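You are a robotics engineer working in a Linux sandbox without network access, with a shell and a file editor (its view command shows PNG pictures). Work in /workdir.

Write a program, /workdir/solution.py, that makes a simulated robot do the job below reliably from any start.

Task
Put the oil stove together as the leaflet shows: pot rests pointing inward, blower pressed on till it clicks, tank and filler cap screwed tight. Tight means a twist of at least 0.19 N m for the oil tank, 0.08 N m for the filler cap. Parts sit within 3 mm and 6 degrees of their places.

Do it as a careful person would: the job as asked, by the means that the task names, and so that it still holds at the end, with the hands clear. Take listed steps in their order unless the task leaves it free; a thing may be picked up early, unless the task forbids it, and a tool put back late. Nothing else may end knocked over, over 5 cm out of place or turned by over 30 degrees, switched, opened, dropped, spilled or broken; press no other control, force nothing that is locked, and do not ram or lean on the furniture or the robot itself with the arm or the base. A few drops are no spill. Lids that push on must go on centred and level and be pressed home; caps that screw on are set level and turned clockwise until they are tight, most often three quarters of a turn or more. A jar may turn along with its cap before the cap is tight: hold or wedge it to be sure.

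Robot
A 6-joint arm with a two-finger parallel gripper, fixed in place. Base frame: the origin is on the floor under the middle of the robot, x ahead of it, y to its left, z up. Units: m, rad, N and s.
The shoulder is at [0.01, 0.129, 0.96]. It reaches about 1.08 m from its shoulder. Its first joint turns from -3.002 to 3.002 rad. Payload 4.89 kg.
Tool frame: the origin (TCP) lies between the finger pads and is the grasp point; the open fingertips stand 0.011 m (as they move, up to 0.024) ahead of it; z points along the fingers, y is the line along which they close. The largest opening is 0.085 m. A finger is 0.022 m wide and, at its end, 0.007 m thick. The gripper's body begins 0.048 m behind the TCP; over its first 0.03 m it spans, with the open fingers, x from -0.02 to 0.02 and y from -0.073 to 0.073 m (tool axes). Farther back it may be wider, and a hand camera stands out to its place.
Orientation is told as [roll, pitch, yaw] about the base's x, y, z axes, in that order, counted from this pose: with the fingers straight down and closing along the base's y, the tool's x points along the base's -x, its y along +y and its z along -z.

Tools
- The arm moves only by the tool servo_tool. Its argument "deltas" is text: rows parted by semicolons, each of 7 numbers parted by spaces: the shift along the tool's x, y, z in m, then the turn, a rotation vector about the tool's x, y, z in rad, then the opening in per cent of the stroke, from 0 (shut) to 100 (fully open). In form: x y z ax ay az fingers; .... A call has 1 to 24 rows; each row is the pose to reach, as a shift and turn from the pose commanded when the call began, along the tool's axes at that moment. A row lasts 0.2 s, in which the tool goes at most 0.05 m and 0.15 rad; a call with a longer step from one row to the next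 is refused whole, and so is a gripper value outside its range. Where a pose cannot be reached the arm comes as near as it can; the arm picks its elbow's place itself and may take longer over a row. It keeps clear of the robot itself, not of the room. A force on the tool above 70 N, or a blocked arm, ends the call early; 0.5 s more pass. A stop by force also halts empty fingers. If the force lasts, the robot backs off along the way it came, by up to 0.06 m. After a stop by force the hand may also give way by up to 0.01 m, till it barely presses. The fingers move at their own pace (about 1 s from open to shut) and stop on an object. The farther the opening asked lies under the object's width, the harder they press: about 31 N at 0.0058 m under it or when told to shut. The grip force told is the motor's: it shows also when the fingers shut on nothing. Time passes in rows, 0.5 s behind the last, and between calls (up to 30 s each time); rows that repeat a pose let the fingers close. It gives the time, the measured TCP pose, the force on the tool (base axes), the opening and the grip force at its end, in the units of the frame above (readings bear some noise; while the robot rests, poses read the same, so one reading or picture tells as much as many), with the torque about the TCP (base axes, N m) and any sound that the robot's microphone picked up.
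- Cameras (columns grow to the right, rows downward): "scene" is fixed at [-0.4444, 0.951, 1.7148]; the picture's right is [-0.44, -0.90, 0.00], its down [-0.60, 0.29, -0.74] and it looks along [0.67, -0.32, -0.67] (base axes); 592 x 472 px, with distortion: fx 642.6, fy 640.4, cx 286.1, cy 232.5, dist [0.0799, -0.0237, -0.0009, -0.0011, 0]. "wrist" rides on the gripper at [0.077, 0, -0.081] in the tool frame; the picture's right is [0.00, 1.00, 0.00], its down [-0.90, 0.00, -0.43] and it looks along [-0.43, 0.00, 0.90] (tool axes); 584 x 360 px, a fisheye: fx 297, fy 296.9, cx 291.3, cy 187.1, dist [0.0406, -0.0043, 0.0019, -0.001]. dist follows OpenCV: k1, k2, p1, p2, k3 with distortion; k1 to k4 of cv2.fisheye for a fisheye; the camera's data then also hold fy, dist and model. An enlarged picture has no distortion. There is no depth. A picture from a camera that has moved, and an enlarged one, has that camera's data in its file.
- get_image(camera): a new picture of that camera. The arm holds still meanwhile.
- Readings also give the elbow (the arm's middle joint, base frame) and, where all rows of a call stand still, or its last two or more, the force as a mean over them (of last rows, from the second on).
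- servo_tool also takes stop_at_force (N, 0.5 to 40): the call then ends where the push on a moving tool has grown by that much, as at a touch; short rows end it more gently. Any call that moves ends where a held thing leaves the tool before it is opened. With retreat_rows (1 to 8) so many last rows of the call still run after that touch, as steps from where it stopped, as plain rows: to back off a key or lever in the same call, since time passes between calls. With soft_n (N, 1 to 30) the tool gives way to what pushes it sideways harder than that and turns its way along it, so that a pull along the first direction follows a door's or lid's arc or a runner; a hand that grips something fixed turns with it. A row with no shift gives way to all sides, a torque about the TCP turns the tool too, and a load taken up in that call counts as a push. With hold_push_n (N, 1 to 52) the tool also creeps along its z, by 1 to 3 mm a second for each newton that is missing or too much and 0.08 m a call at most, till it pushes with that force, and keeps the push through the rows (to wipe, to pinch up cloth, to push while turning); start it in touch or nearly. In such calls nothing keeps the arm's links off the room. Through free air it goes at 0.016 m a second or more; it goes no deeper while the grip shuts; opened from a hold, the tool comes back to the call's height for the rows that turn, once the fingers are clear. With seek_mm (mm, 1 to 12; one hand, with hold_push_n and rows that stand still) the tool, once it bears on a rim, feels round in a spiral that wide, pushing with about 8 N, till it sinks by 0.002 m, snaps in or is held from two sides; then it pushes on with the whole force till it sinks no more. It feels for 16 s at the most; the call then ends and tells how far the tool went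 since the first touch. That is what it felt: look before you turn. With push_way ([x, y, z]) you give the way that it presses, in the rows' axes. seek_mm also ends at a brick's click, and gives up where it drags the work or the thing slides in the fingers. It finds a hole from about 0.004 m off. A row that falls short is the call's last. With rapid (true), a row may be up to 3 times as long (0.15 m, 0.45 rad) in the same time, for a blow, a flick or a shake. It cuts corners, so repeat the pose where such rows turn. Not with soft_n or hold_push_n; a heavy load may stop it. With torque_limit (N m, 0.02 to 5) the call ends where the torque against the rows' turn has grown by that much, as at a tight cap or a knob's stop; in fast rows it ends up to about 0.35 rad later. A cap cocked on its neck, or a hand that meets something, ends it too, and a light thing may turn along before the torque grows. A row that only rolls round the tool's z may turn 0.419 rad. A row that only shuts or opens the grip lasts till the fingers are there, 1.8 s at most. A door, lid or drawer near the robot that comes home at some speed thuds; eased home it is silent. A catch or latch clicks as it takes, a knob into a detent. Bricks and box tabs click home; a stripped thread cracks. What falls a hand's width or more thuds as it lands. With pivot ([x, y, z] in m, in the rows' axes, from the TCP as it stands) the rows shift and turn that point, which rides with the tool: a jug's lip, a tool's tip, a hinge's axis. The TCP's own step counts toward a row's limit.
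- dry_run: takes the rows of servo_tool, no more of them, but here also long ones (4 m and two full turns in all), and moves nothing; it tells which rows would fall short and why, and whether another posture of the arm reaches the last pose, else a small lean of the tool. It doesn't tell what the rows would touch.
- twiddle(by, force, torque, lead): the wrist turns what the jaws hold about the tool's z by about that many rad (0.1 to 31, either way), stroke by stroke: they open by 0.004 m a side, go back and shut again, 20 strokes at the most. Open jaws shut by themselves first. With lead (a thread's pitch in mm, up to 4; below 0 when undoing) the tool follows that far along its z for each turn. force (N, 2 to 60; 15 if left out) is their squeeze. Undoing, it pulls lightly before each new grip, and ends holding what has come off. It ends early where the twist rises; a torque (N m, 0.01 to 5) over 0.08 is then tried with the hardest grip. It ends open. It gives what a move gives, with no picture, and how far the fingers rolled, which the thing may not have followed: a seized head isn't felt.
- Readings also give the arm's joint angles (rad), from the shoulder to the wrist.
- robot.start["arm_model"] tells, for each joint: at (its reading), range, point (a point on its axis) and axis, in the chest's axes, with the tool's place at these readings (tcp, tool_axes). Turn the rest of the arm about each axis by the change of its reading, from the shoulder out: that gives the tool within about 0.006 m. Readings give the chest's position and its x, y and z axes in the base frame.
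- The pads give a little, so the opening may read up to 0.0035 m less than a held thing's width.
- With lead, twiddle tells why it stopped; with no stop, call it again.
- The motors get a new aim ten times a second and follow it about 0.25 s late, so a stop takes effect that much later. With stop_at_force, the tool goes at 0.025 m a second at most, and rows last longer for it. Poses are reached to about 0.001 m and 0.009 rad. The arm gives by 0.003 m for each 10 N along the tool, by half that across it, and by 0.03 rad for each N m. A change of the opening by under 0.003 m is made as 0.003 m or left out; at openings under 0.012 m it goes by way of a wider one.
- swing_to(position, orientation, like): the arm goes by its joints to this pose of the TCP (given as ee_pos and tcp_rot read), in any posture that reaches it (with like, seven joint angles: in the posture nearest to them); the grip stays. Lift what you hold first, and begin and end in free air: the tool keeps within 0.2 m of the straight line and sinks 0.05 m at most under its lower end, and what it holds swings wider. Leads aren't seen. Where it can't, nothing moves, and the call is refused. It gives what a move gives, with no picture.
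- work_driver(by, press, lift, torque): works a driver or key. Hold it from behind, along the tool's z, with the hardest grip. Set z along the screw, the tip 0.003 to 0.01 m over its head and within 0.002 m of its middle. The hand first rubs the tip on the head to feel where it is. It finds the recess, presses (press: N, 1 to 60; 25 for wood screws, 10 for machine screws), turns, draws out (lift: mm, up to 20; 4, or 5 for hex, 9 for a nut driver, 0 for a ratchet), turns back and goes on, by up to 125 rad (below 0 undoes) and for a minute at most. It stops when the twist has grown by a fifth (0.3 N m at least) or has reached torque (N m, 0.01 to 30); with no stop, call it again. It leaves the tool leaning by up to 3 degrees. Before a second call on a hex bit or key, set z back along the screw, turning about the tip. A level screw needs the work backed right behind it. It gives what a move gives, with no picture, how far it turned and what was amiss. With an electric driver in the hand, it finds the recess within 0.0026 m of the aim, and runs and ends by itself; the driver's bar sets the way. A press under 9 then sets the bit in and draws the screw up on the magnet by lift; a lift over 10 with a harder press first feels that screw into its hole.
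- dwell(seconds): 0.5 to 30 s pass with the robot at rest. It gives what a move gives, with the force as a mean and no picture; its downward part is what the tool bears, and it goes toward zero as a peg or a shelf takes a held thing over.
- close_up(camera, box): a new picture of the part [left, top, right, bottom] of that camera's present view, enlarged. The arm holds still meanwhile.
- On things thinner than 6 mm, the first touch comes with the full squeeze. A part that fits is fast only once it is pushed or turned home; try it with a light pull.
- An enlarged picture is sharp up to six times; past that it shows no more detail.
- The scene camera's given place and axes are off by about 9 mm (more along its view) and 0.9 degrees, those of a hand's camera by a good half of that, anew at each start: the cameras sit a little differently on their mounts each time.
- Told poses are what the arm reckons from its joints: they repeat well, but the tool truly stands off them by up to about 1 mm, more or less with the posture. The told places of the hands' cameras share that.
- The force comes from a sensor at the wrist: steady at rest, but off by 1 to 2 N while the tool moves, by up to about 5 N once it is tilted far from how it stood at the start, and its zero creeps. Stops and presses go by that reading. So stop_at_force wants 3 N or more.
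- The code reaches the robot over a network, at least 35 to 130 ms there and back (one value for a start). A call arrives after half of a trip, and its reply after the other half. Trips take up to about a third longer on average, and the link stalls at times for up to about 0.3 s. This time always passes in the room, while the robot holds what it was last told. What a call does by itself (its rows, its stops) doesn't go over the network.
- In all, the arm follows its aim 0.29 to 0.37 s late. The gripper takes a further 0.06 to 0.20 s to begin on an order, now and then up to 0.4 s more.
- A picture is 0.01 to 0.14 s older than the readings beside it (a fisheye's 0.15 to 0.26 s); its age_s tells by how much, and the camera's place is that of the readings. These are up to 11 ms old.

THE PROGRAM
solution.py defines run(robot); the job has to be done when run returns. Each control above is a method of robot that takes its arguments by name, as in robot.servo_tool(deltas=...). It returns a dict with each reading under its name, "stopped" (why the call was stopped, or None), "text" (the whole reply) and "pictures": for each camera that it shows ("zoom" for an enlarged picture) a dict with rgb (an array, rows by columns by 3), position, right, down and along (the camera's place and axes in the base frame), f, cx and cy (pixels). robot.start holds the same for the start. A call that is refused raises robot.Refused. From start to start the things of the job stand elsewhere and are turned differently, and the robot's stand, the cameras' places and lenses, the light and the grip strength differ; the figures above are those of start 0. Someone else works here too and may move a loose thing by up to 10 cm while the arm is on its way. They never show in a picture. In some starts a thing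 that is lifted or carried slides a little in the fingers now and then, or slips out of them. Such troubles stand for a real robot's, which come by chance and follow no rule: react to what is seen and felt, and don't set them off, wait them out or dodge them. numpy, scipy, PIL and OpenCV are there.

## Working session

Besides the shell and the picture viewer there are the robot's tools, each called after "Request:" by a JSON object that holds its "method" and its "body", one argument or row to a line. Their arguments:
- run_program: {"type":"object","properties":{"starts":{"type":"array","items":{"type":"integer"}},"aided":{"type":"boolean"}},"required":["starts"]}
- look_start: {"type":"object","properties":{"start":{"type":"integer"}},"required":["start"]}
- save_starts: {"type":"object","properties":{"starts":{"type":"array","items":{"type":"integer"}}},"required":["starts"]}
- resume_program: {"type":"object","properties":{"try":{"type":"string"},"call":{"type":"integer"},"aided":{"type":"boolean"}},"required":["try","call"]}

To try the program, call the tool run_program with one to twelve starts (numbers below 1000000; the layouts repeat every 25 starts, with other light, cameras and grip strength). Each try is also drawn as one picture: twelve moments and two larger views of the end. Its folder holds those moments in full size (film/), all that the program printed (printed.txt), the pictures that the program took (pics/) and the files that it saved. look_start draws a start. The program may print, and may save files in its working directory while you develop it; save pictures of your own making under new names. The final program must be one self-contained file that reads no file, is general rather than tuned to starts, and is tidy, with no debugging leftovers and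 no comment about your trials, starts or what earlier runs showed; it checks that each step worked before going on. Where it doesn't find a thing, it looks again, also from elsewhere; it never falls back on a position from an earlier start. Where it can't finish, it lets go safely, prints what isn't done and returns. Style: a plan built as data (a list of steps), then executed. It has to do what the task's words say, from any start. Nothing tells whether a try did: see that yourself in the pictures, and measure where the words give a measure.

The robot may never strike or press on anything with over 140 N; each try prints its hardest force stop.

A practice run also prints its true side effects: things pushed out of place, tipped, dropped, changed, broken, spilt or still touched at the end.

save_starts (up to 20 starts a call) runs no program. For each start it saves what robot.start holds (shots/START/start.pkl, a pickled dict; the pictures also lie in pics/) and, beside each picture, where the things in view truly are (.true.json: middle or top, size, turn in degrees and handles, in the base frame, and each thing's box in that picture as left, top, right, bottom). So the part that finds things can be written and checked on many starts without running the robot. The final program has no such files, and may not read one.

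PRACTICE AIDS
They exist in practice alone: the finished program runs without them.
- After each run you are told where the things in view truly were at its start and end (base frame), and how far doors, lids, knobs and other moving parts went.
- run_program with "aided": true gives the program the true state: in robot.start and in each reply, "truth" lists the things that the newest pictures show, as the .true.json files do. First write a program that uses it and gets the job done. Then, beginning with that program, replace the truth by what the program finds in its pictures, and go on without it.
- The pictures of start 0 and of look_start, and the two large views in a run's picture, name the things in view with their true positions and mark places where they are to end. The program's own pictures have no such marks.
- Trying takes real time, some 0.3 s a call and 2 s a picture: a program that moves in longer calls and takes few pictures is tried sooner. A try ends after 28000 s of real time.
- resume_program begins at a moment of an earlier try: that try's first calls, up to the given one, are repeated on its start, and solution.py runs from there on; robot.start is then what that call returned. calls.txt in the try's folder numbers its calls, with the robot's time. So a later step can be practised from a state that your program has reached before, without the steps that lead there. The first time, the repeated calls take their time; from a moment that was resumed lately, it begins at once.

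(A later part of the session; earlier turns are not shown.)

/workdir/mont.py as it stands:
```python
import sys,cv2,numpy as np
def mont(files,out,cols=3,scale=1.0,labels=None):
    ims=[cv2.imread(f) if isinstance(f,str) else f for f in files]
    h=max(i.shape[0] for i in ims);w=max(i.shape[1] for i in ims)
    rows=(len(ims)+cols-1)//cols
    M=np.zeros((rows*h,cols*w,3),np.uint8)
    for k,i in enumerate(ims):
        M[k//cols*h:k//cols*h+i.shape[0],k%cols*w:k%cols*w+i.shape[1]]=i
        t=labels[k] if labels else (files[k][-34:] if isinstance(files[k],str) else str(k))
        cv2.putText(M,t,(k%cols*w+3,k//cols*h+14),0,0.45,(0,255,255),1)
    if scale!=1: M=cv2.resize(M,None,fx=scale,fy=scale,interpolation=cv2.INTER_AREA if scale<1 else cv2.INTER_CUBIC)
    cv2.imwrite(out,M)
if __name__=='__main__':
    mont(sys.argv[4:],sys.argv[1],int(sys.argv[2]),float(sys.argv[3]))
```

```bash
cd /workdir && cat src/80_hand.py src/85_eyes.py
```

```text
# ---------------------------------------------------------------------------------------- hand

def about_vertical(point, angle):
    """The motion that turns things about the vertical through a point."""
    return shift(*point) @ turn(z=angle) @ shift(*-point)


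class Hand:
    """Moves the tool about the bench, with or without a part in its fingers."""

    def __init__(self, arm, bench):
        self.arm, self.bench = arm, bench
        self.held = None     # the part in the fingers
        self.grip = None     # the way in which it was taken
        self.in_hand = None  # its pose in the tool's frame

    def holding(self, pose):
        """The tool's pose when the held part has this one."""
        return pose @ inv(self.in_hand)

    def follow(self, poses, **options):
        stopped = self.arm.follow(poses, **options)
        if self.held:
            self.held.pose = self.arm.pose @ self.in_hand
            if "left the tool" in (stopped or "") or self.arm.opening < self.grip.width - 5 * MM:
                part, self.held = self.held, None
                self.bench.things.remove(part)
                log("lost", part.pose, stopped, self.arm.opening, self.arm.heard)
                raise Setback(f"the {part.name} slipped out of the fingers")
        return stopped

    def travel(self, goal):
        """Takes the tool to a pose in free air, around everything; more slowly when it carries a part."""
        if not self.bench.kinematics.solve(goal)[1][0]:
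            raise Setback("a pose is out of reach")
        way = self.bench.route(self.arm.pose, goal, self.arm.grip, self.held)
        if self.held:
            way = resample([self.arm.pose, *way], 0.025, 0.12)
        stopped = self.follow(way)
        if stopped or gap(self.arm.pose, goal)[0] > 8 * MM:
            raise Setback(f"the arm was held up on its way ({stopped})")

    def glide(self, goal):
        """A short straight move in free air."""
        stopped = self.follow(line(self.arm.pose, goal, 0.015, 0.06) + [goal])
        if stopped:
            raise Setback(f"the arm was held up ({stopped})")

    def home_in(self, goal):
        """Takes out the arm's play: glides to the goal until the tool is measured to be there."""
        for _ in range(3):
            if gap(self.arm.pose, goal)[0] > 0.35 * MM:
                self.glide(goal)

    def creep(self, goal, force, step=2 * MM):
        """A slow straight move that ends at a touch; returns whether it did."""
        return bool(self.follow(line(self.arm.pose, goal, step), stop_at_force=force))

    def push(self, poses, force, **options):
        """Goes through the poses while pushing straight down."""
        return self.follow(poses, hold_push_n=force, push_way=(-self.arm.pose[2, :3]).tolist(), **options)

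    def withdraw(self):
        """Draws the open fingers back and up from where they are."""
        for back, up in (0.03, 0), (0, 0.08):
            goal = self.bench.kinematics.within_reach(shift(z=up) @ self.arm.pose @ shift(z=-back))
            self.follow(line(self.arm.pose, goal, 0.015))

    def take(self, part, grip):
        """Goes on to a part from the stand-off and shuts the fingers on it."""
        self.glide(part.pose @ grip.tool @ shift(z=-grip.back))
        if self.creep(part.pose @ grip.tool, 6, 5 * MM):
            raise Setback(f"the fingers met something on the way to the {part.name}")
        self.held, self.grip, self.in_hand = part, grip, inv(grip.tool)
        self.shut()

    def shut(self):
        self.arm.grip = max(self.grip.width - 10 * MM, 0)
        self.follow([self.arm.pose])
        log("gripped", self.arm.opening, self.grip.width)
        if abs(self.arm.opening - self.grip.width) > 3 * MM:
            raise Setback(f"the {self.release().name} does not lie right between the fingers")

    def open(self):
        part, self.held = self.held, None
        self.arm.set_grip(self.grip.opening)
        return part

    def release(self):
        part = self.open()
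        self.glide(self.arm.pose @ shift(z=-self.grip.back))
        return part

    def pull_holds(self, hanging):
        """Tries with a light pull whether the held part is fast; hanging is the force as it hangs free."""
        height = self.arm.pose[2, 3]
        for _ in range(12):
            rise = np.clip((self.arm.force[2] - hanging + 6) * ARM_GIVE / 2, 1 * MM, 3 * MM)
            self.follow([shift(z=rise) @ self.arm.pose] * 3)
            log("pull", self.arm.force[2] - hanging, self.arm.pose[2, 3] - height)
            if self.arm.pose[2, 3] > height + 4 * MM:
                break
            if self.arm.force[2] < hanging - 5:
                return True
        return False

    def wring(self, angle, twist):
        """One clockwise stroke about the held part's axis under a light push; returns whether it met this twist."""
        count = int(angle / 0.125) + 1
        poses = [about_vertical(self.held.pose[:3, 3], -angle * (index + 1) / count) @ self.arm.pose
                 for index in range(count)]
        stopped = self.push(poses + poses[-1:], 4, torque_limit=twist)
        log("wring", angle, self.held.pose, self.arm.force, self.arm.torque, (stopped or "")[:50])
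        return bool(stopped)

    def twist_on(self, part):
        """The wrist's reading of the twist about a part's axis."""
        lever = self.arm.pose[:3, 3] - part.pose[:3, 3]
        return self.arm.torque[2] + np.cross(lever, self.arm.force)[2]

    def tighten(self, angle, twist):
        """Turns the held part on in small steps until it takes this twist, and opens; returns the twist it took."""
        part, slack = self.held, self.twist_on(self.held)
        for _ in range(int(min(angle, 1.0) / 0.04)):
            self.follow([about_vertical(part.pose[:3, 3], -0.04) @ self.arm.pose] * 2)
            loaded = self.twist_on(part)
            log("snug", loaded - slack)
            if loaded - slack > twist:
                break
        self.open()
        log("twist", loaded - self.twist_on(part), self.arm.heard)
        return loaded - self.twist_on(part)

    def take_again(self, part, tool):
        """Turns the open fingers back round a part to this pose of the tool, and shuts them."""
        back = (heading(tool @ self.in_hand) - heading(self.arm.pose @ self.in_hand) + 0.2) % (2 * np.pi) - 0.2
        axis = (tool @ self.in_hand)[:3, 3]
        self.follow([about_vertical(axis, -left) @ tool for left in np.linspace(back, 0, int(abs(back) / 0.13) + 2)])
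        self.home_in(tool)
        log("again", inv(tool) @ self.arm.pose)
        self.held = part
        self.shut()

    def press_on(self, part, force):
        """Presses on the top of a part with the shut fingertips."""
        fingers = hand_spheres(0.0)[0]
        tips = apply(self.arm.pose, fingers[:, :3] * [1, 0, 1])
        top = apply(part.pose, np.array([0, 0, part.shape.corners[:, 2].max()]))
        touch = shift(*top - tips[np.argmin(tips[:, 2])] + [0, 0, fingers[0, 3]]) @ self.arm.pose
        self.withdraw()
        self.arm.set_grip(0.0)
        self.travel(shift(z=LIFT) @ touch)
        if self.creep(shift(z=-5 * MM) @ touch, 5):
            self.push([self.arm.pose] * 8, force)
        self.glide(shift(z=LIFT) @ touch)


# ---------------------------------------------------------------------------------------- eyes

WIDE, NEAR = [110, 0, 474, 250], [146, 90, 438, 270]  # the parts of the camera's view that are enlarged

# Ways of looking at a point, as (spin, outward lean, sideways lean) of the tool in degrees.
ALL_ROUND = [(0, 25, 0), (90, 5, 22), (140, 15, -20), (0, -8, 0), (-90, 5, -22), (-140, 15, 20)]
FOUR_SIDES = [(0, 10, 0), (70, 10, 20), (0, -12, 0), (-70, 10, -20)]


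class Eyes:
    """Keeps what is known about the bench up to date, with the hand's camera."""

    def __init__(self, robot, hand):
        self.robot, self.hand, self.arm, self.bench = robot, hand, hand.arm, hand.bench
        self.kinematics, self.mount, self.hue = hand.bench.kinematics, Mount(), None
        scene = robot.start["pictures"]["scene"]
        eye, along = np.array(scene["position"]), np.array(scene["along"])
        self.ahead = heading(self.kinematics.facing(eye + along * (self.bench.z - eye[2]) / along[2]))

    def look(self, box=NEAR):
        self.arm.rest()
        picture = self.robot.close_up(camera="wrist", box=box)["pictures"]["zoom"]
        return View(picture, self.mount, self.arm.pose, round(self.arm.opening, 3))

    def survey(self, span):
        """Views of the bench from well above it, over so many degrees to either side."""
        views = []
        for index, degrees in enumerate(range(-span, span + 1, 10)):
            out, tilt = (0.58, 0) if index % 2 else (0.76, 10 * DEG)
            self.hand.travel(shift(*self.kinematics.origin[:2]) @ turn(z=self.ahead + degrees * DEG)
                             @ shift(out, 0, self.bench.z + 0.36) @ turn(y=-tilt) @ FINGERS_DOWN)
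            views.append(self.look(WIDE))
        return views

    def circle(self, point, distance, angles):
        """Views of a point from around it."""
        views = []
        for spin, outward, aside in np.array(angles) * DEG:
            pose = self.kinematics.facing(point) @ turn(x=aside, y=-outward) @ turn(z=spin) @ FINGERS_DOWN
            pose = self.kinematics.within_reach(pose @ shift(z=-distance))
            room = self.bench.room(self.bench.robot_spheres(pose, self.arm.grip), self.bench.things)[0]
            if room > 15 * MM and self.kinematics.solve(pose)[1][0]:
                self.hand.travel(pose)
                views.append(self.look(WIDE))
        return views

    def calibrate(self, base, views):
        """Finds how the camera really sits by fitting the base to views from many sides."""
        for reach in 5 * MM, 3 * MM:
            fit(base, views, self.bench.besides(base), on_bench(reach, "base", 4 * MM),
                camera_spread=[4 * MM] * 3 + [0.008] * 3)

    def get_bearings(self, span):
        """Finds the base, calibrates the camera on it, and finds everything else."""
        bench, self.mount = self.bench, Mount()
        views = self.survey(span)
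        self.hue = bench_hue(views)
        carving = Carving(views, self.hue, bench.z)
        bench.inner, bench.things = carving.inner_places(), search("base", 1, carving, views, [], 0.2, 4 * MM)
        if not bench.things:
            raise Setback("the base is not to be seen")
        base = bench.things[0]
        self.calibrate(base, views)
        bench.things += search("leaflet", 1, carving, views, [base], 0.4, 3 * MM)
        near = self.circle(base.centre, 0.17, ALL_ROUND)
        self.calibrate(base, views + near)
        self.confirm(base, near)
        self.calibrate(base, views + near)
        supports = [support_of(base, [view], []) for view in near]
        log("calibrated", np.array(supports), base.pose, self.mount.correction)
        if min(supports, default=0) < 0.4:
            raise Setback("the base does not look the same from all sides")
        bench.z, bench.things = base.pose[2, 3] - BASE_FEET, [base]
        self.take_stock(views + near)
        for leaflet in bench.named("leaflet"):
            self.ahead = heading(leaflet.pose)
        if self.missing():
            self.take_stock(self.survey(55))

    def missing(self):
        return [name for name, count in COUNTS.items() if len(self.bench.named(name)) < count]

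    def take_stock(self, views):
        """Checks the loose things against these views, and searches the views for the missing ones."""
        bench = self.bench
        for thing in [thing for thing in bench.things if not thing.step]:
            showing = in_sight(thing, views, bench.besides(thing))
            if showing and support_of(thing, showing, bench.besides(thing)) < 0.45:
                log("gone", thing.name, view=showing[0])
                if thing.name == "base":
                    self.find_stove(thing, views)
                else:
                    bench.things.remove(thing)
        if self.missing():
            carving = Carving(views, self.hue, bench.z)
            for thing in bench.things:
                carving.explain(thing)
            for name in self.missing():
                found = search(name, COUNTS[name] - len(bench.named(name)), carving, views, bench.things)
                bench.things += found
                log("found", name, *[thing.pose for thing in found])
        log("missing", self.missing(), view=views[0])

    def find_stove(self, base, views):
        """Searches for a base that has been moved, with all that is on it."""
        for found in search("base", 1, Carving(views, self.hue, self.bench.z), views, [], 0.35):
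            self.bench.move_stove(base, found.pose)

    def look_for_things(self, point, name, seats):
        """Looks around a point for what has changed; for what is missing, on these seats and over the whole bench."""
        views = self.circle(np.array([*point[:2], self.bench.z]), 0.26, FOUR_SIDES)
        if views:
            self.take_stock(views)
        if name in self.missing() and seats:
            self.look_on_seats(name, seats)
        if self.missing() or not views:
            self.take_stock(self.survey(55))

    def look_on_seats(self, name, seats):
        """Looks whether a missing part is on one of its seats, however loosely."""
        views = self.circle(np.mean([apply(seat, SHAPES[name].centre) for seat in seats], axis=0), 0.2, FOUR_SIDES)
        for seat in seats if views else ():
            part = Thing(name, shift(z=3 * MM) @ seat)
            fit(part, views, self.bench.things, [2 * MM, 2 * MM, 5 * MM, 0.04, 0.04, 0.04])
            support = fit(part, views, self.bench.things, [1 * MM] * 3 + [0.02] * 3)
            log("on seat?", support, inv(seat) @ part.pose, view=views[0])
            if support > SURE and name in self.missing():
                self.bench.things.append(part)

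    def confirm(self, thing, views):
        """Fits a thing on the bench, the other way round if that suits it better; returns the support."""
        rated = []
        for order, pose in enumerate(lookalikes(thing, 4)):
            seen = Thing(thing.name, pose)
            support = settle(seen, views, self.bench.besides(thing), SURE, 0.4 * MM)
            rated.append((support - 0.04 * (order > 0), support, seen.pose))
        log("confirm", thing.name, np.array([entry[1] for entry in rated]))
        _, support, thing.pose = max(rated, key=lambda entry: entry[0])
        return support

    def see_loose(self, part):
        """Looks closely at a part that stands on the bench or loosely on its seat."""
        view, before = self.look(), part.pose
        support = self.confirm(part, [view])
        log("loose", support, inv(before) @ part.pose, view=view)
        if support < 0.5:
            self.bench.things.remove(part)
        if support < 0.5 or gap(before, part.pose)[1] > 20 * DEG:
            raise Setback(f"the {part.name} is not as it was")

    def see_held(self, view):
        """Fits the part in the fingers: as it was, unless it has clearly slid."""
        hand = self.hand
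        pads, rated = self.arm.pose @ shift(z=fingertip(hand.grip.width) - 12 * MM), []
        for slide, swing, doubt in (0.4, 0.004, 0), (2.5, 0.05, 0.05), (7, 0.16, 0.1), (12, 0.35, 0.2):
            seen = Thing(hand.held.name, hand.held.pose)
            spread = [slide * MM, 0.4 * MM, slide * MM, 0.005, 0.01 * swing if hand.grip.blind else swing, 0.005]
            support = fit(seen, [view], [], spread, pads)
            rated.append((support - doubt, support, seen.pose))
        before = hand.held.pose
        _, support, hand.held.pose = max(rated, key=lambda entry: entry[0])
        log("held", np.array([r[1] for r in rated]), inv(pads) @ hand.held.pose @ inv(before) @ pads, view=view)
        hand.in_hand = inv(self.arm.pose) @ hand.held.pose
        if support < 0.35:
            raise Setback(f"the {hand.held.name} is not in the fingers as it should be")

    def see_carrier(self, carrier, views, reach):
        """Fits a thing that carries a part, as far as the views show it; returns False if it is not there."""
        others, seen = self.bench.besides(carrier), Thing(carrier.name, carrier.pose)
        support = fit(seen, views, others, on_bench(reach, carrier.name, 0.5 * MM))
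        shown = len(Tracing(seen, views[0], others, 500).points)
        log("carrier", support, shown, inv(carrier.pose) @ seen.pose, view=views[0])
        if support > 0.45:
            self.bench.move_stove(carrier, seen.pose)
        return support > 0.25 or shown < 100

    def see_seated(self, part, carrier, seat, views):
        """Fits a part that should be on this seat of its carrier; returns whether it is."""
        if not views:
            return False
        self.see_carrier(carrier, views, 2 * MM)
        seat, others, rated = carrier.pose @ seat, self.bench.besides(part), []
        for reach, doubt in (0.7 * MM, 0), (4 * MM, 0.08):
            seen = Thing(part.name, seat)
            support = fit(seen, views, others, [reach] * 3 + [12 * reach] * 3)
            rated.append((support - doubt, support, seen.pose))
        _, support, part.pose = max(rated, key=lambda entry: entry[0])
        log("seated", part.name, np.array([r[1] for r in rated]), inv(seat) @ part.pose, view=views[0])
        off = norm(part.centre - apply(seat, part.shape.centre))
        return support > 0.4 and off < 2.8 * MM and lean(part.pose) < max(5 * DEG, 3 * MM / part.shape.radius)
```

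```bash
cd /workdir && cat src/90_job.py; cat dev/log.py; cat dev/rv.py; cat dev/e6.py; cat dev/show.sh dev/sum.sh dev/sub.py
```

```text
# ----------------------------------------------------------------------------------------- job

TRIES = 8
MOST_TURNS = 6


class Job:
    """Carries out the steps of the plan."""

    def __init__(self, robot):
        self.arm = Arm(robot)
        self.bench = Bench(self.arm.kinematics)
        self.planner = Planner(self.bench)
        self.hand = Hand(self.arm, self.bench)
        self.eyes = Eyes(robot, self.hand)
        self.troubles = (Setback, robot.Refused)
        self.step = PLAN[0]
        self.unchecked = set({step.part: step for step in PLAN}.values())  # for being out of reach when they come
        self.source = None   # where the held part was taken from
        self.hanging = 0.0   # the upward force on the tool while that part hangs free over its seat

    def done(self, step):
        return any(thing.step is step for thing in self.bench.things)

    def free_seats(self, step):
        carriers = [thing for thing in self.bench.named(step.onto) if thing.step or thing.name == "base"]
        taken = [thing.pose[:3, 3] for thing in self.bench.named(step.part) if thing.step]
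        seats = [carrier.pose @ seat for carrier in carriers for seat in step.seats]
        return [seat for seat in seats if all(norm(seat[:3, 3] - place) > 0.01 for place in taken)]

    def seat_under(self, part, step):
        """The seat that a part has entered, if any."""
        for seat in self.free_seats(step):
            x, y, z = part.pose[:3, 3] - seat[:3, 3]
            if np.hypot(x, y) < 4 * MM and -5 * MM < z < step.entry - 2 * MM and lean(part.pose) < 8 * DEG:
                return seat
        return None

    # Single actions

    def grasp(self, part, move):
        part.pose, self.source, self.arm.grip = move.source, move.source, move.grip.opening
        self.hand.travel(part.pose @ move.grip.tool @ shift(z=-move.grip.back))
        self.eyes.see_loose(part)
        self.hand.take(part, move.grip)

    def lift(self):
        if self.hand.creep(shift(z=LIFT) @ self.arm.pose, 14, 5 * MM):
            raise Setback(f"the {self.hand.release().name} is caught on something")
        self.eyes.see_held(self.eyes.look())

    def lower(self, goal):
        """Sets the held part down where it is just over the goal, and lets go of it."""
        self.hand.creep(self.hand.holding(shift(z=4 * MM) @ goal), 6, 4 * MM)
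        self.hand.creep(self.hand.holding(shift(z=-4 * MM) @ goal), 4, 0.8 * MM)
        log("put down", self.hand.held.pose[2, 3] - goal[2, 3], self.arm.force)
        self.hand.held.pose = goal
        return self.hand.release()

    def relocate(self, part, move):
        """Sets a part down elsewhere on the bench, or in another way."""
        self.grasp(part, move)
        self.lift()
        self.hand.travel(self.hand.holding(shift(z=LIFT) @ move.goal))
        self.eyes.see_held(self.eyes.look())
        self.hand.glide(self.hand.holding(shift(z=LIFT) @ move.goal))
        self.eyes.see_loose(self.lower(move.goal))

    def line_up(self, step, carrier, seat):
        """Holds the part just over a seat of its carrier, by sight."""
        hand, hover = self.hand, shift(z=step.entry + HOVER)
        hand.travel(hand.holding(hover @ carrier.pose @ seat))
        for _ in range(3):
            view = self.eyes.look()
            self.eyes.see_held(view)
            if not self.eyes.see_carrier(carrier, [view], 1 * MM):
                raise Setback(f"the {carrier.name} is not where it was")
            distance, angle = gap(self.arm.pose, hand.holding(hover @ carrier.pose @ seat))
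            if distance < 1.5 * MM and angle < 0.02:
                break
            hand.glide(hand.holding(hover @ carrier.pose @ seat))
        self.hanging = self.arm.force[2]
        hand.home_in(hand.holding(shift(z=step.entry + 2.5 * MM) @ carrier.pose @ seat))

    def insert(self, step, goal, seek):
        """Lowers the held part onto its seat, feeling round for it if told to; returns whether it went in."""
        hand = self.hand
        hand.creep(hand.holding(shift(z=-4 * MM) @ goal), 6, 1.5 * MM)
        log("inserted", inv(goal) @ hand.held.pose, self.arm.force)

        def is_in():
            return hand.held.pose[2, 3] - goal[2, 3] < ((THREAD + step.entry) / 2 if step.twist else 4 * MM)

        if not is_in():
            self.eyes.see_held(self.eyes.look())
        if not is_in():
            hand.push([self.arm.pose] * 6, 11)
            log("pushed", inv(goal) @ hand.held.pose, self.arm.force, tail(self))
        if not is_in() and seek:
            hand.push([self.arm.pose] * 2, 11, seek_mm=3)
            log("pushed seek", inv(goal) @ hand.held.pose, self.arm.force, tail(self))
        return is_in()

    def bring_to_seat(self, step, carrier, seat):
        for number in range(4):
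            self.line_up(step, carrier, seat)
            if self.insert(step, carrier.pose @ seat, seek=number > 0):
                return
            self.hand.glide(self.hand.holding(shift(z=step.entry + HOVER) @ carrier.pose @ seat))
        raise Setback(f"the {step.part} does not go onto its seat")

    def press(self, step):
        """Presses the held part home: in the fingers, and then from above if they cannot hold against it."""
        hand, self.arm.heard = self.hand, ""
        for force in np.array([0.4, 0.55, 0.7]) * step.press:
            if "snap" not in self.arm.heard:
                hand.push([self.arm.pose] * 6, force)
                log("press", force, hand.held.pose, self.arm.force, self.arm.heard)
        fast = hand.pull_holds(self.hanging)
        if not fast:
            hand.creep(shift(z=-10 * MM) @ self.arm.pose, 5, 1 * MM)
        part = hand.release()
        if not fast:
            self.arm.heard = ""
            hand.press_on(part, step.press)
            if "snap" not in self.arm.heard:
                raise Setback(f"the {part.name} has not clicked")

    def screw(self, step, move):
        """Turns the held part clockwise, stroke by stroke, until it is tight."""
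        hand, part, resists = self.hand, self.hand.held, False
        first = shift(z=move.goal[2, 3] - part.pose[2, 3]) @ self.arm.pose
        for count in range(int(MOST_TURNS * 2 * np.pi / move.stroke) + 2):
            if not resists:
                resists = hand.wring(move.stroke, 1.5 * step.twist)
                if count == 0 and not hand.pull_holds(self.hanging):
                    raise Setback(f"the thread of the {part.name} has not taken")
                hand.open()
            elif hand.tighten(move.stroke, 1.6 * step.twist + 0.06) > 1.3 * step.twist + 0.04:
                hand.glide(self.arm.pose @ shift(z=-hand.grip.back))
                return
            else:
                resists = False
            hand.take_again(part, first)
        raise Setback(f"the {part.name} does not get tight")

    # Steps

    def choose(self, step):
        """The part for a step, and the next move for it; parts that can go straight to a seat come first."""
        parts = sorted((part for part in self.bench.named(step.part) if not part.step),
                       key=lambda part: (self.seat_under(part, step) is None, norm(part.centre[:2])))
        seats = self.free_seats(step)
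        if not parts or not seats:
            raise Setback(f"the {step.onto if parts else step.part} is not to be seen")
        for rests, part in itertools.product((0, 1, 2), parts):
            under = self.seat_under(part, step)
            if move := self.planner.next_move(part, seats if under is None else [under], step, rests=(rests,)):
                if under is not None and move.final:
                    move.source = shift(z=part.pose[2, 3] - under[2, 3]) @ move.goal
                log("move", move.final, move.source, move.grip.tool, move.goal)
                return part, move
        raise Setback(f"the arm cannot get at the {step.part}")

    def fetch_early(self):
        """Brings in the parts that the growing stove would put out of the arm's reach."""
        for step in [step for step in PLAN if step in self.unchecked]:
            stove, seat = stove_before(step, self.bench.named("base")[0])
            later = Bench(self.bench.kinematics, self.bench.z, stove + self.bench.named("leaflet"))
            remote = [part for part in self.bench.named(step.part)
                      if not part.step and not Planner(later).takes(part, part.pose)]
            for part in remote:
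                log("remote", part.name)
                if move := self.planner.next_move(part, [seat], step, rests=(1, 2)):
                    self.relocate(part, move)
            if not remote:
                self.unchecked.remove(step)

    def attempt(self, step):
        self.fetch_early()
        part, move = self.choose(step)
        for _ in range(3):
            if not move.final:
                self.relocate(part, move)
                part, move = self.choose(step)
        if not move.final:
            raise Setback(f"the {part.name} cannot be taken in a way that suits its seat")
        carrier = self.bench.named(step.onto)[0]
        seat = inv(carrier.pose) @ move.goal
        self.grasp(part, move)
        if self.seat_under(part, step) is None:
            self.lift()
            self.bring_to_seat(step, carrier, seat)
        elif not step.twist:
            self.insert(step, move.goal, seek=True)
        if step.press:
            self.press(step)
        elif step.twist:
            self.screw(step, move)
        else:
            self.hand.release()
        if not (self.eyes.see_seated(part, carrier, seat, [self.eyes.look()])
                or self.eyes.see_seated(part, carrier, seat, self.eyes.circle(part.centre, 0.16, FOUR_SIDES))):
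            raise Setback(f"the {part.name} does not sit right")
        part.step, part.seat = step, seat

    def let_go(self, step):
        """Leaves a held part on its seat or where it came from, and draws the hand back."""
        hand = self.hand
        if hand.held and self.seat_under(hand.held, step) is not None:
            hand.release()
        elif hand.held:
            hand.travel(hand.holding(shift(z=LIFT) @ self.source))
            self.lower(self.source)
        hand.withdraw()
        self.arm.set_grip(STROKE)

    def persist(self, title, action, remedy):
        """Tries an action until it works, with the remedy after each setback; returns whether it did."""
        for number in range(TRIES):
            try:
                if number:
                    remedy()
                action(number)
                return True
            except self.troubles as trouble:
                print(f"{title}: {trouble}")
        return False

    def begin(self):
        return self.persist("first look", lambda number: self.eyes.get_bearings(55 if number else 40),
                            self.hand.withdraw)

    def do(self, step):
        def recover():
            point = self.arm.pose[:3, 3]
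            self.let_go(step)
            self.eyes.look_for_things(point, step.part, self.free_seats(step))

        log("==", step.title, clock(self)); save(self, "state%d.pkl" % PLAN.index(step))
        self.step = step
        return self.done(step) or self.persist(step.title, lambda number: self.attempt(step), recover)

    def inspect(self):
        """Looks the stove over from all sides; parts that are seen to be out of place count as not done."""
        def look_over(number):
            views = self.eyes.circle(self.bench.named("base")[0].centre + [0, 0, 0.05], 0.22, FOUR_SIDES)
            for part in [thing for thing in self.bench.things if thing.step]:
                showing = in_sight(part, views, self.bench.besides(part))
                carrier = self.bench.named(part.step.onto)[0]
                if showing and not self.eyes.see_seated(part, carrier, part.seat, showing):
                    print(f"last look: the {part.name} does not sit right")
                    part.step = None

        log("== inspect", clock(self))
        self.persist("last look", look_over, self.hand.withdraw)
        return all(self.done(step) for step in PLAN)

    def finish(self):
        """Leaves the hand empty and clear of everything."""
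        def set_down_here():
            if self.hand.held:
                self.hand.creep(shift(z=self.bench.z - self.arm.pose[2, 3]) @ self.arm.pose, 5, 4 * MM)
                self.hand.open()

        self.persist("letting go", lambda number: self.let_go(self.step), set_down_here)


def run(robot):
    job = Job(robot); JOB[0] = job
    if job.begin():
        for _ in range(2):
            if not all(job.do(step) for step in PLAN) or job.inspect():
                break
    job.finish()
    left = [step.title for step in PLAN if not job.done(step)]
    print("Not done: " + "; ".join(left) if left else "The stove is put together.")


import pickle, time, sys
_saved=set();_n=[0];JOB=[None];_t0=time.time();_F=open('log.txt','w')
def _fmt(a):
    if isinstance(a,np.ndarray):
        if a.shape==(4,4): return '<%s mm %s deg>'%(' '.join('%.1f'%x for x in a[:3,3]*1000),' '.join('%.1f'%x for x in rotation_vector(a)/DEG))
        return '['+' '.join('%.3g'%x for x in a.ravel())+']'
    if isinstance(a,(float,np.floating)): return '%.4g'%a
    return str(a)
_print=print
def print(*a):
    _print(*a);_print('!!',*a,file=_F,flush=True)
def log(*args,view=None):
    tag=''
    if view is not None:
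        _n[0]+=1;tag=' #%d'%_n[0]
        im=view.rgb[...,::-1].copy();things=JOB[0].bench.things
        for t in things:
            tr=Tracing(t,view,[o for o in things if o is not t],400)
            if len(tr.points)<3: continue
            tr.update(np.eye(4));off,st=tr.match(2.)
            for p,o,s in zip(tr.pixels,off,st): cv2.circle(im,tuple(np.round(p*16).astype(int)),14,(0,255,0) if abs(o)<1.5 and s>.2 else (0,0,255),-1,cv2.LINE_AA,4)
        cv2.imwrite('o%03d.jpg'%_n[0],im)
    _print(' '.join(_fmt(a) for a in args)+tag,file=_F,flush=True)
def save(job,name):
    h=job.hand;g=h.grip
    if name in _saved: return
    _saved.add(name)
    pickle.dump(dict(things=[(t.name,t.pose,PLAN.index(t.step) if t.step else None,t.seat) for t in job.bench.things],z=job.bench.z,inner=job.bench.inner,hue=job.eyes.hue,ahead=job.eyes.ahead,mount=job.eyes.mount.correction,held=job.bench.things.index(h.held) if h.held else None,in_hand=h.in_hand,grip=g and (g.tool,g.width,g.cost,g.back,g.blind),g=job.arm.grip,start={k:v for k,v in job.arm.robot.start.items()}),open(name,'wb'))
def restore(robot,name):
    S=pickle.load(open(name,'rb'));robot.start=S['start'];job=Job(robot);JOB[0]=job
    job.bench.things=[Thing(t[0],t[1],None if t[2] is None else PLAN[t[2]],*t[3:]) for t in S['things']]
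    job.bench.z,job.bench.inner,job.eyes.hue,job.eyes.mount.correction=S['z'],S['inner'],S['hue'],S['mount']
    job.eyes.ahead=S.get('ahead',job.eyes.ahead)
    job.arm.grip=S['g'];job.arm.rest()
    if S['held'] is not None: h=job.hand;h.held=job.bench.things[S['held']];h.in_hand=S['in_hand'];h.grip=Grip(*S['grip'])
    return job
def tail(job):
    return ' | '.join(l for l in job.arm.text.split('\n') if not l.startswith(('clock','ee_pos','tcp_rot','ft_force','wrist_torque','opening','grasp_force','joint','elbow','chest','mean force')))[:260]
def tru(robot,*names):
    r=robot.get_image(camera='scene')
    log('   truth',[(t['name'],t['centre'],t['yaw'],t['tilt']) for t in r.get('truth',[]) if any(n in t['name'] for n in names)])
def clock(job):
    return job.arm.text.split('clock')[1].split('\n')[0]
_T=open('trace.txt','w');_follow=Arm.follow
def _traced(self,poses,**o):
    r=_follow(self,poses,**o);e=poses[-1]
    _print(self.text.split('clock')[1].split('\n')[0],sys._getframe(2).f_code.co_name,sys._getframe(3).f_code.co_name,len(poses),{k:v for k,v in o.items() if k!='push_way'} or '',_fmt(self.pose),'err',_fmt((self.pose[:3,3]-e[:3,3])*1000),'%.1fdeg'%(gap(self.pose,e)[1]/DEG),_fmt(self.force),_fmt(self.torque),self.opening,' | '.join(l for l in self.text.split('\n') if not l.startswith(('clock','ee_pos','tcp_rot','ft_force','wrist_torque','opening','grasp_force','joint','elbow','chest','mean force')))[:260],file=_T,flush=True)
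    return r
Arm.follow=_traced
# offline helper: views and states of a run
exec(open('/workdir/load.py').read())
import json,re
from PIL import Image
def state(d,i):
    S=pickle.load(open(f'{d}/state{i}.pkl','rb'));m=Mount();m.correction=S['mount']
    return S,m,[Thing(t[0],t[1],None if t[2] is None else PLAN[t[2]],*t[3:]) for t in S['things']]
def cam_in_tool(S):
    st=S['start'];p=shift(*st['ee_pos']);p[:3,:3]=Rotation.from_euler('xyz',st['tcp_rot']).as_matrix()
    return inv(p@FINGERS_DOWN)@camera_pose(st['pictures']['wrist'])
def views_of(d,S,m,opening=0.05):
    C=cam_in_tool(S);out={}
    calls=[int(l.split()[0]) for l in open(d+'/calls.txt') if 'close_up' in l]
    for k,f in zip(calls,sorted(glob.glob(d+'/pics/*_zoom.json'),key=lambda f:int(f.split('/')[-1].split('_')[0]))):
        j=json.load(open(f));j['rgb']=np.array(Image.open(f[:-4]+'png').convert('RGB'))
        out[k]=View(j,m,camera_pose(j)@inv(C),opening)
    return out
def times(d): return {int(l.split()[0]):float(l.split()[1]) for l in open(d+'/calls.txt') if l[0].isdigit()}
def steps(d): return [float(l.split(':')[-1]) if ':' in l else float(l.split()[-1]) for l in open(d+'/log.txt') if l.startswith('==')]

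def run(robot):
    global TRIES;TRIES=3
    job=restore(robot,'/workdir/runs/024_start37/state8.pkl')
    job.unchecked=set()
    print(job.do(PLAN[8]));print(job.do(PLAN[9]))
    job.bench.things.remove(job.bench.named('cap')[0]);job.hand.withdraw()
    job.eyes.look_for_things(job.arm.pose[:3,3],'cap',job.free_seats(PLAN[9]))
    print(job.do(PLAN[9]));print(job.inspect())
#!/bin/bash
# show.sh dir pattern nlines
grep -m1 -A${3:-30} -e "$2" runs/$1/log.txt | cut -c1-${4:-170} | grep -v -e ^gripped -e ^confirm | awk '/^(snug|pull)/{printf "%s ",$2;next}1'
#!/bin/bash
# brief summary of the logs of a run
for d in "$@"; do echo "$d: $(grep -c . $d/log.txt) lines; $(grep -e '^pushed' -e '^remote' -e '^lost' -e '^gone' $d/log.txt | cut -c1-70 | tr '\n' ';')"; grep '^!!' $d/log.txt | uniq -c | cut -c1-150; done
def sub(p,a,b):
    s=open('/workdir/src/'+p).read();assert a in s,(p,a);open('/workdir/src/'+p,'w').write(s.replace(a,b,1))
def between(p,a,z,b):
    s=open('/workdir/src/'+p).read();i=s.index(a);j=s.index(z,i) if z else len(s);open('/workdir/src/'+p,'w').write(s[:i]+b+s[j:])
```

```bash
cd /workdir && ls runs | tail -12; cat load.py; dev/show.sh 030_start53 '== oil tank' 75 150
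```

```text
026_start27
027_start37
028_start0
029_start0
030_start50
030_start53
030_start54
030_start56
030_start58
030_start61
030_start63
030_start65
import glob,pickle,time
for f in sorted(glob.glob('/workdir/src/*.py')): exec(compile(open(f).read(),f,'exec'))
np.set_printoptions(precision=4,suppress=True,linewidth=200)
from mont import mont
NAMES={'stove base':'base','air riser':'riser','brass burner head':'head','flame sleeve':'sleeve','pot rest':'pot rest','battery blower':'blower','oil tank':'tank','filler cap':'cap','pot rest block':'block','leaflet':'leaflet'}
def true_things(tr):
    out=[]
    for t in tr:
        n=NAMES[t['name']];yaw=t['yaw']*DEG+np.pi*(n=='pot rest')
        if n=='leaflet': out.append(Thing(n,shift(*t['centre'][:2],0.74)@turn(z=yaw+np.pi/2)@shift(-.0945)));continue
        out.append(Thing(n,shift(*t['centre'][:2],0.74)@turn(z=yaw)@shift(-SHAPES[n].centre[0])@stance(n,LYING if t['tilt']>45 else UPRIGHT)))
    return out
def draw(view,things,others=None):
    im=view.rgb[...,::-1].copy()
    for t in things:
        tr=Tracing(t,view,[o for o in (others or things) if o is not t],400)
        if len(tr.points)<3: continue
        tr.update(np.eye(4));off,st=tr.match(2.)
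        for p,o,s in zip(tr.pixels,off,st): cv2.circle(im,tuple(np.round(p*16).astype(int)),14,(0,255,0) if abs(o)<1.5 and s>.2 else (0,0,255),-1,cv2.LINE_AA,4)
    return im
== oil tank screwed onto the valve : 449.2
move True <262.3 707.1 767.3 mm 104.8 37.1 -104.7 deg> <-6.2 0.0 74.8 mm 0.0 150.0 0.0 deg> <713.9 352.0 835.2 mm -0.0 -0.0 165.3 deg>
loose 0.8655 <-0.5 -0.4 -0.1 mm 0.1 0.1 0.0 deg> #57
held [0.844 0.867 0.857 0.855] <-0.2 -0.2 0.6 mm 0.4 -0.2 -0.1 deg> #58
held [0.862 0.822 0.826 0.825] <0.7 0.1 0.6 mm -0.1 0.0 0.1 deg> #59
carrier 0.7413 176 <0.5 2.3 -0.7 mm -0.0 0.0 0.3 deg> #60
held [0.815 0.825 0.824 0.826] <0.1 0.2 -0.5 mm -0.1 -0.1 0.1 deg> #61
carrier 0.7149 174 <0.1 -0.0 -0.0 mm 0.0 0.0 0.0 deg> #62
inserted <-1.0 -0.1 5.4 mm 0.2 0.3 0.1 deg> [-1.6 0.7 -3.6]
wring 4.974 <716.6 353.4 839.4 mm 0.1 0.4 30.9 deg> [2.6 -0.5 -2.5] [0.1 0.14 0.07] stopped in row 20: the torque grew by the amount a
-2.47 -6.43 again <0.0 -0.4 -0.1 mm -0.1 0.0 -0.2 deg>
0.1363 0.1024 0.06237 0.08506 0.08334 0.0813 0.08174 0.03075 0.03862 0.07233 0.02669 0.03907 -0.01457 0.02757 0.007134 0.03742 0.02638 -0.02503 0.0275 0.008493 0.03539 0.01055 -0.02151 -0.008599 0.03016 twist 0.06472 heard: snap
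again <0.6 -0.8 -0.3 mm 0.1 -0.2 0.0 deg>
wring 4.974 <716.3 353.2 834.7 mm 0.3 0.4 61.6 deg> [1.4 -0.1 -1.4] [0.11 -0.02 -0.01] stopped in row 16: the torque grew by the amount a
again <-0.0 -0.1 -0.2 mm 0.1 0.2 -0.3 deg>
-0.004501 0.0583 0.07043 0.008356 0.03915 -0.03345 -0.004086 0.08032 0.04854 -0.002756 0.007208 -0.01677 -0.03508 0.02801 0.01605 -0.0269 0.06735 0.04712 0.01583 0.006946 0.005696 0.003246 -0.006266 0.02884 0.01424 twist 0.04898 heard: snap
again <-0.4 0.0 0.4 mm -0.1 0.5 -0.1 deg>
wring 4.974 <716.9 353.2 834.6 mm -0.3 0.5 57.0 deg> [1.4 -0.2 -1.4] [0.09 0.04 0.03] stopped in row 16: the torque grew by the amount a
```

```bash
cd /workdir && dev/sum.sh runs/030_*; cat tp.py; cat t7.py
```

```text
runs/030_start50: 211 lines; 
      1 !! The stove is put together.
runs/030_start53: 317 lines; pushed <0.2 0.1 2.3 mm -0.1 -0.4 0.0 deg> [-1.11 0.8 -0.98] ;
      1 !! oil tank screwed onto the valve: the tank does not get tight
      1 !! The stove is put together.
runs/030_start54: 71 lines; lost <196.8 700.9 877.3 mm 0.8 0.3 72.7 deg> stopped in row 9: the hel;
      1 !! air riser onto the peg: the riser is not in the fingers as it should be
      1 !! flame sleeve into the bowl: the sleeve slipped out of the fingers
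      1 !! flame sleeve into the bowl: the sleeve is not in the fingers as it should be
      6 !! flame sleeve into the bowl: a pose is out of reach
      1 !! letting go: a pose is out of reach
      1 !! Not done: flame sleeve into the bowl; pot rest 1 into a socket, fin inward; pot rest 2 into a socket, fin inward; pot rest 3 into a socket,
runs/030_start56: 211 lines; 
      1 !! blower pressed onto the spigot: the blower is not as it was
      1 !! The stove is put together.
runs/030_start58: 32 lines; remote riser;remote head;remote sleeve;remote pot rest;remote pot rest;remote pot rest;remote pot rest;remote blower;remote tank;remote cap;
      1 !! air riser onto the peg: the arm cannot get at the riser
      7 !! air riser onto the peg: the arm was held up on its way (out of reach)
      1 !! Not done: air riser onto the peg; burner head into the riser; flame sleeve into the bowl; pot rest 1 into a socket, fin inward; pot rest 2 
runs/030_start61: 226 lines; lost <378.4 636.5 794.0 mm -14.4 -8.5 74.2 deg> stopped in row 5: the ;pushed <-0.1 1.2 4.3 mm 0.1 0.0 0.0 deg> [-4.87 -3.16 4.94] ;
      1 !! oil tank screwed onto the valve: the tank slipped out of the fingers
      1 !! The stove is put together.
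runs/030_start63: 171 lines; lost <388.1 785.6 882.3 mm 45.3 -81.2 44.9 deg> stopped in row 7: the ;lost <357.4 764.8 849.3 mm 24.8 -35.6 -37.3 deg> stopped in row 4: the;pushed <-0.4 -0.3 8.2 mm -0.3 -0.2 -0.1 deg> [-1.14 0.76 7.28] ;lost <275.6 912.5 1015.0 mm 51.2 48.0 -20.0 deg> stopped in row 11: th;
      2 !! oil tank screwed onto the valve: the tank slipped out of the fingers
      2 !! oil tank screwed onto the valve: the base is not where it was
      1 !! oil tank screwed onto the valve: the tank slipped out of the fingers
      3 !! oil tank screwed onto the valve: the arm cannot get at the tank
      1 !! Not done: oil tank screwed onto the valve; filler cap screwed onto the tank
runs/030_start65: 138 lines; 
      1 !! pot rest 4 into a socket, fin inward: the pot rest is not as it was
      7 !! pot rest 4 into a socket, fin inward: the pot rest is not to be seen
      1 !! Not done: pot rest 4 into a socket, fin inward; blower pressed onto the spigot; oil tank screwed onto the valve; filler cap screwed onto th
exec(open('/workdir/load.py').read())
import json,sys
def log(*a,**k): pass
def save(*a): pass
def clock(j): return ''
def tail(j): return ''
class R:
    Refused=KeyError
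class FE:
    def __getattr__(s,n): return lambda *a,**k: True
def make(s):
    S=pickle.load(open(f'shots/{s}/start.pkl','rb'));r=R();r.start=S;j=Job(r);B=j.bench;j.eyes=FE();j.txt=[];j.rows=0
    tr={}
    for f in glob.glob(f'shots/{s}/**/*.true.json',recursive=True):
        t=json.load(open(f));t=t if isinstance(t,list) else t['things']
        for x in t: tr[(x['name'],tuple(x['centre']))]=x
    B.things=true_things(tr.values())
    xy=np.array([t.centre[:2] for t in B.things]);h=cv2.convexHull(xy.astype(np.float32))
    B.inner=np.array([p for p in itertools.product(np.arange(-1,1,.02),repeat=2) if cv2.pointPolygonTest(h,p,False)>0])
    def follow(poses,**o):
        a,w=B.kinematics.solve(np.array(poses))
        if not w.all() and ((a[:,4]>2.54).any() or (a[:,2]<.05).any() or (abs(a[:,5])>2.95).any()): j.txt.append('OUT:'+sys._getframe(2).f_code.co_name+sys._getframe(3).f_code.co_name)
        j.arm.pose=poses[-1];j.arm.opening=j.hand.grip.width if j.hand.held else j.arm.grip;j.arm.heard='snap';j.rows+=len(poses)
    j.arm.follow=follow;j.hand.pull_holds=lambda h:True;j.hand.twist_on=lambda p:0
    w=j.hand.wring;j.hand.wring=lambda *a:w(*a) or True
    j.hand.tighten=lambda *a:j.hand.open() and 1
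    g=j.grasp
    def grasp(part,m):
        tl=lambda p:int(round(np.arccos(np.clip(-(p@m.grip.tool)[2,2],-1,1))/DEG))
        j.txt.append('%s%d>%d%s%s'%(part.name[:2],tl(m.source),tl(m.goal),'(%d)'%(m.stroke/DEG) if m.stroke else '','|' if m.final else ','));g(part,m);j.goal=m.goal
    j.grasp=grasp
    def seated(part,carrier,seat,views): part.pose=carrier.pose@seat;return True
    j.eyes.see_seated=seated
    return j
if __name__=='__main__':
  TRIES=2
  for s in map(int,sys.argv[1:]):
    j=make(s);t0=time.time();ok=[j.do(st) for st in PLAN];j.finish()
    print(s,all(ok),' '.join(j.txt),j.rows,'%.0fs'%(time.time()-t0),flush=True)
exec(open('dev/rv.py').read())
import sys
d='runs/030_start65'
S,m,T=state(d,6);V=views_of(d,S,m,0.085);t=times(d);t0=steps(d)[6]
ks=[k for k in V if t[k]>t0];print([(k,t[k]) for k in ks[:22]])
views=[V[k] for k in ks[4:8]]
T=[x for x in T if x.step or x.name!='pot rest']
c=Carving(views,S['hue'],S['z']);[c.explain(x) for x in T];ims=[]
best=[]
for r in RESTING['pot rest'][1:]:
  for merit,place in c.candidates('pot rest',r,4):
    for pose in lookalikes(Thing('pot rest',place)):
        th=Thing('pot rest',pose);s=settle(th,best_views(th,views),T,SURE)
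        print('%.2f %.2f'%(merit,s),th.centre,'%.0f'%(np.arctan2(th.pose[1,2],th.pose[0,2])/DEG));best.append((s,th))
th=max(best,key=lambda b:b[0])[1]
ims=[draw(v,[th],T) for v in views]
ims.append(np.uint8(255*np.clip(np.dstack([c.filled['grey'][0],c.filled['grey'][1],c.filled['grey'][2]]),0,1)).repeat(2,0).repeat(2,1)[::-1])
mont(ims,'v/m.jpg',3,1)
```

```bash
cd /workdir && dev/show.sh 030_start53 '== oil tank' 400 130 | sed -n '17,45p' | cut -c1-260; grep -n ' wring ' runs/030_start53/trace.txt | cut -c1-420 | head -14; grep -h -e '^wring' runs/030_start5[06]/log.txt | cut -c1-150
```

```text
again <-0.4 0.0 0.4 mm -0.1 0.5 -0.1 deg>
wring 4.974 <716.9 353.2 834.6 mm -0.3 0.5 57.0 deg> [1.4 -0.2 -1.4] [0.09 0.04 0.03] stopped in row 16: the torque grew by the am
again <-0.4 -0.3 -0.8 mm -0.2 -0.2 -0.0 deg>
0.08578 0.06086 0.03091 0.0103 0.05493 0.02056 0.06334 0.04268 0.04808 0.09315 -0.00613 0.02058 -0.03114 0.01161 -0.01735 0.0116 0.03307 -0.05687 0.01762 0.01703 -0.006343 0.004434 0.03761 0.03565 0.04718 twist 0.04797 heard: snap
again <0.1 -0.0 0.1 mm -0.0 0.2 0.4 deg>
wring 4.974 <716.1 353.1 834.8 mm 0.2 0.7 47.3 deg> [0.9 0.2 -0.8] [0.11 0.08 0.03] stopped in row 18: the torque grew by the amou
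again <-0.0 -0.1 0.2 mm 0.5 0.3 0.0 deg>
0.1028 0.09013 0.08345 0.08274 -0.01164 0.04047 0.03027 0.03902 0.06979 0.04047 0.01837 0.05099 0.07332 0.04929 -0.01298 0.01928 0.01813 -0.0674 -0.002747 -0.02707 -0.03468 -0.01422 0.02736 -0.01483 0.04647 twist 0.04689 heard: snap
again <-0.1 -0.7 -0.4 mm 0.3 -0.3 -0.0 deg>
wring 4.974 <717.0 353.7 834.8 mm 0.1 -0.1 47.9 deg> [1.9 -0.7 -0.3] [0.11 0.11 0.01] stopped in row 18: the torque grew by the am
again <-0.2 0.0 -0.1 mm 0.3 0.2 0.0 deg>
!! oil tank screwed onto the valve: the tank does not get tight
missing [] #63
move True <716.5 353.8 835.5 mm 0.0 0.0 -179.4 deg> <0.0 0.0 57.5 mm 0.0 180.0 0.0 deg> <716.5 353.8 834.5 mm 0.0 0.0 -179.4 deg>
loose 0.9018 <-0.6 -0.4 -0.0 mm 0.0 0.0 -2.1 deg> #64
wring 5.498 <717.0 353.8 834.1 mm -0.1 -0.1 -95.5 deg> [-0.4 0.1 0.5] [0.09 -0.1 -0.37] stopped in row 15: the torque grew by the 
1.41 -1.72 -4.81 -7.82 again <0.3 -0.1 0.1 mm -0.1 -0.0 -0.1 deg>
0.37 twist 0.35 heard: snap
carrier 0.7536 196 <0.4 0.6 -0.0 mm 0.0 -0.0 0.1 deg> #65
seated tank [0.906 0.907] <0.3 -0.2 0.0 mm 0.1 0.0 0.1 deg> #66
== filler cap screwed onto the tank : 807.7
move True <865.0 400.1 740.1 mm -0.0 0.0 15.2 deg> <0.0 0.0 27.9 mm 0.0 180.0 0.0 deg> <717.1 354.3 918.0 mm 0.0 -0.0 -179.3 deg>
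loose 0.97 <-0.5 -0.4 0.0 mm 0.0 0.0 2.8 deg> #67
held [0.98 0.98 0.98 0.984] <0.1 -0.4 0.7 mm 0.0 0.0 0.0 deg> #68
held [0.917 0.916 0.914 0.912] <-0.4 0.2 0.1 mm -0.0 -0.0 0.0 deg> #69
carrier 0.9626 285 <0.2 0.2 -0.2 mm 0.0 0.0 -0.1 deg> #70
inserted <0.0 0.1 4.8 mm -0.2 0.0 0.1 deg> [0.8 -1.1 0.5]
wring 5.498 <716.8 353.7 919.8 mm -0.4 0.2 -134.4 deg> [-0.1 -0.5 2.9] [-0.03 -0.01 -0.02] 
1.04 -2.02 -4.87 -8.1 again <-0.1 0.0 0.6 mm 0.1 0.3 -0.2 deg>
132:: 501.2 push wring 41 {'hold_push_n': 4, 'torque_limit': 0.28500000000000003} <712.2 350.4 915.2 mm -40.5 146.0 11.4 deg> err [-7.82 -7.94 -0.5] 150.3deg [2.6 -0.5 -2.5] [0.1 0.14 0.07] 0.0552 stopped in row 20: the torque grew by the amount asked; the commanded pose is now the measured one
172:: 558.0 push wring 41 {'hold_push_n': 4, 'torque_limit': 0.28500000000000003} <714.2 348.0 910.5 mm -78.7 131.9 21.7 deg> err [-6.45 -10.3 -0.5] 178.9deg [1.4 -0.1 -1.4] [0.11 -0.02 -0.01] 0.0548 stopped in row 16: the torque grew by the amount asked; the commanded pose is now the measured one
209:: 610.3 push wring 41 {'hold_push_n': 4, 'torque_limit': 0.28500000000000003} <714.2 349.0 910.4 mm -73.4 134.8 19.5 deg> err [-5.89 -9.19 -0.6] 176.2deg [1.4 -0.2 -1.4] [0.09 0.04 0.03] 0.0548 stopped in row 16: the torque grew by the amount asked; the commanded pose is now the measured one
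245:: 660.7 push wring 41 {'hold_push_n': 4, 'torque_limit': 0.28500000000000003} <713.1 349.0 910.6 mm -61.3 139.9 17.0 deg> err [-7.11 -9.24 -0.4] 167.0deg [0.9 0.2 -0.8] [0.11 0.08 0.03] 0.0552 stopped in row 18: the torque grew by the amount asked; the commanded pose is now the measured one
283:: 714.0 push wring 41 {'hold_push_n': 4, 'torque_limit': 0.28500000000000003} <713.1 349.3 910.6 mm -61.9 138.9 17.0 deg> err [-7.17 -9.57 -0.6] 167.3deg [1.9 -0.7 -0.3] [0.11 0.11 0.01] 0.0548 stopped in row 18: the torque grew by the amount asked; the commanded pose is now the measured one
303:: 782.5 push wring 45 {'hold_push_n': 4, 'torque_limit': 0.28500000000000003} <717.0 353.9 891.6 mm 133.2 121.0 -0.1 deg> err [-0.264 0.137 -1.4] 40.9deg [-0.4 0.1 0.5] [0.09 -0.1 -0.37] 0.0552 stopped in row 15: the torque grew by the amount asked; the commanded pose is now the measured one
323:: 852.2 push wring 45 {'hold_push_n': 4, 'torque_limit': 0.12} <717.3 353.8 948.4 mm -165.8 -69.6 0.5 deg> err [0.149 -0.287 -2.8] 0.3deg [-0.1 -0.5 2.9] [-0.03 -0.01 -0.02] 0.034 
334:: 883.3 push wring 45 {'hold_push_n': 4, 'torque_limit': 0.12} <716.6 354.1 944.0 mm -72.0 -164.4 -0.4 deg> err [-0.482 0.0423 -2.1] 87.0deg [0.4 0.6 0.1] [0.03 0.04 -0.2] 0.0336 stopped in row 9: the torque grew by the amount asked; the commanded pose is now the measured one
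wring 5.498 <642.8 414.3 837.2 mm -0.3 0.1 -134.6 deg> [-2.3 -2.4 0.5] [0.04 0.13 0.04] 
wring 5.498 <643.3 414.7 832.5 mm 0.2 -0.1 -134.2 deg> [0.1 -4.9 4.2] [0.15 0.19 0.06] 
wring 5.498 <643.1 415.4 831.8 mm -0.1 0.7 -134.5 deg> [-0.5 -1.2 4.1] [0.08 0.12 0.05] 
wring 5.498 <643.8 414.1 832.5 mm -0.6 0.1 51.7 deg> [0.7 -0.3 0.4] [0.07 0.15 -0.34] stopped in row 19: the torque grew by the amount a
wring 5.498 <643.1 414.8 918.9 mm -0.3 0.3 -135.0 deg> [0.5 -0.4 3.5] [0.12 0.16 0.03] 
wring 5.498 <642.7 414.7 915.7 mm 0.2 0.5 -39.0 deg> [-0.7 -1 1.1] [0.09 0.04 -0.13] stopped in row 8: the torque grew by the amount as
wring 4.974 <669.8 370.1 838.0 mm 0.3 0.0 -121.7 deg> [0 -3.3 0.6] [-0.09 -0.12 0.02] 
wring 4.974 <670.2 370.2 833.6 mm 0.6 -0.1 -122.0 deg> [-2.4 -1 3.5] [0.01 -0.04 0.05] 
wring 4.974 <670.4 370.7 833.8 mm 0.3 -0.1 -122.3 deg> [-0.8 2.8 3.1] [0 -0.04 0.05] 
wring 4.974 <669.5 371.3 833.4 mm 0.4 -0.3 -64.4 deg> [0.2 0.2 0.1] [-0.06 0.02 -0.34] stopped in row 9: the torque grew by the amount as
wring 5.498 <669.6 370.0 919.5 mm -0.2 -0.1 -136.8 deg> [-1 0.3 3.6] [-0.05 0.07 0] 
wring 5.498 <669.2 370.4 916.0 mm 0.1 0.0 -43.3 deg> [-0.1 0.3 0.3] [0.09 -0.05 -0.13] stopped in row 8: the torque grew by the amount as
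```

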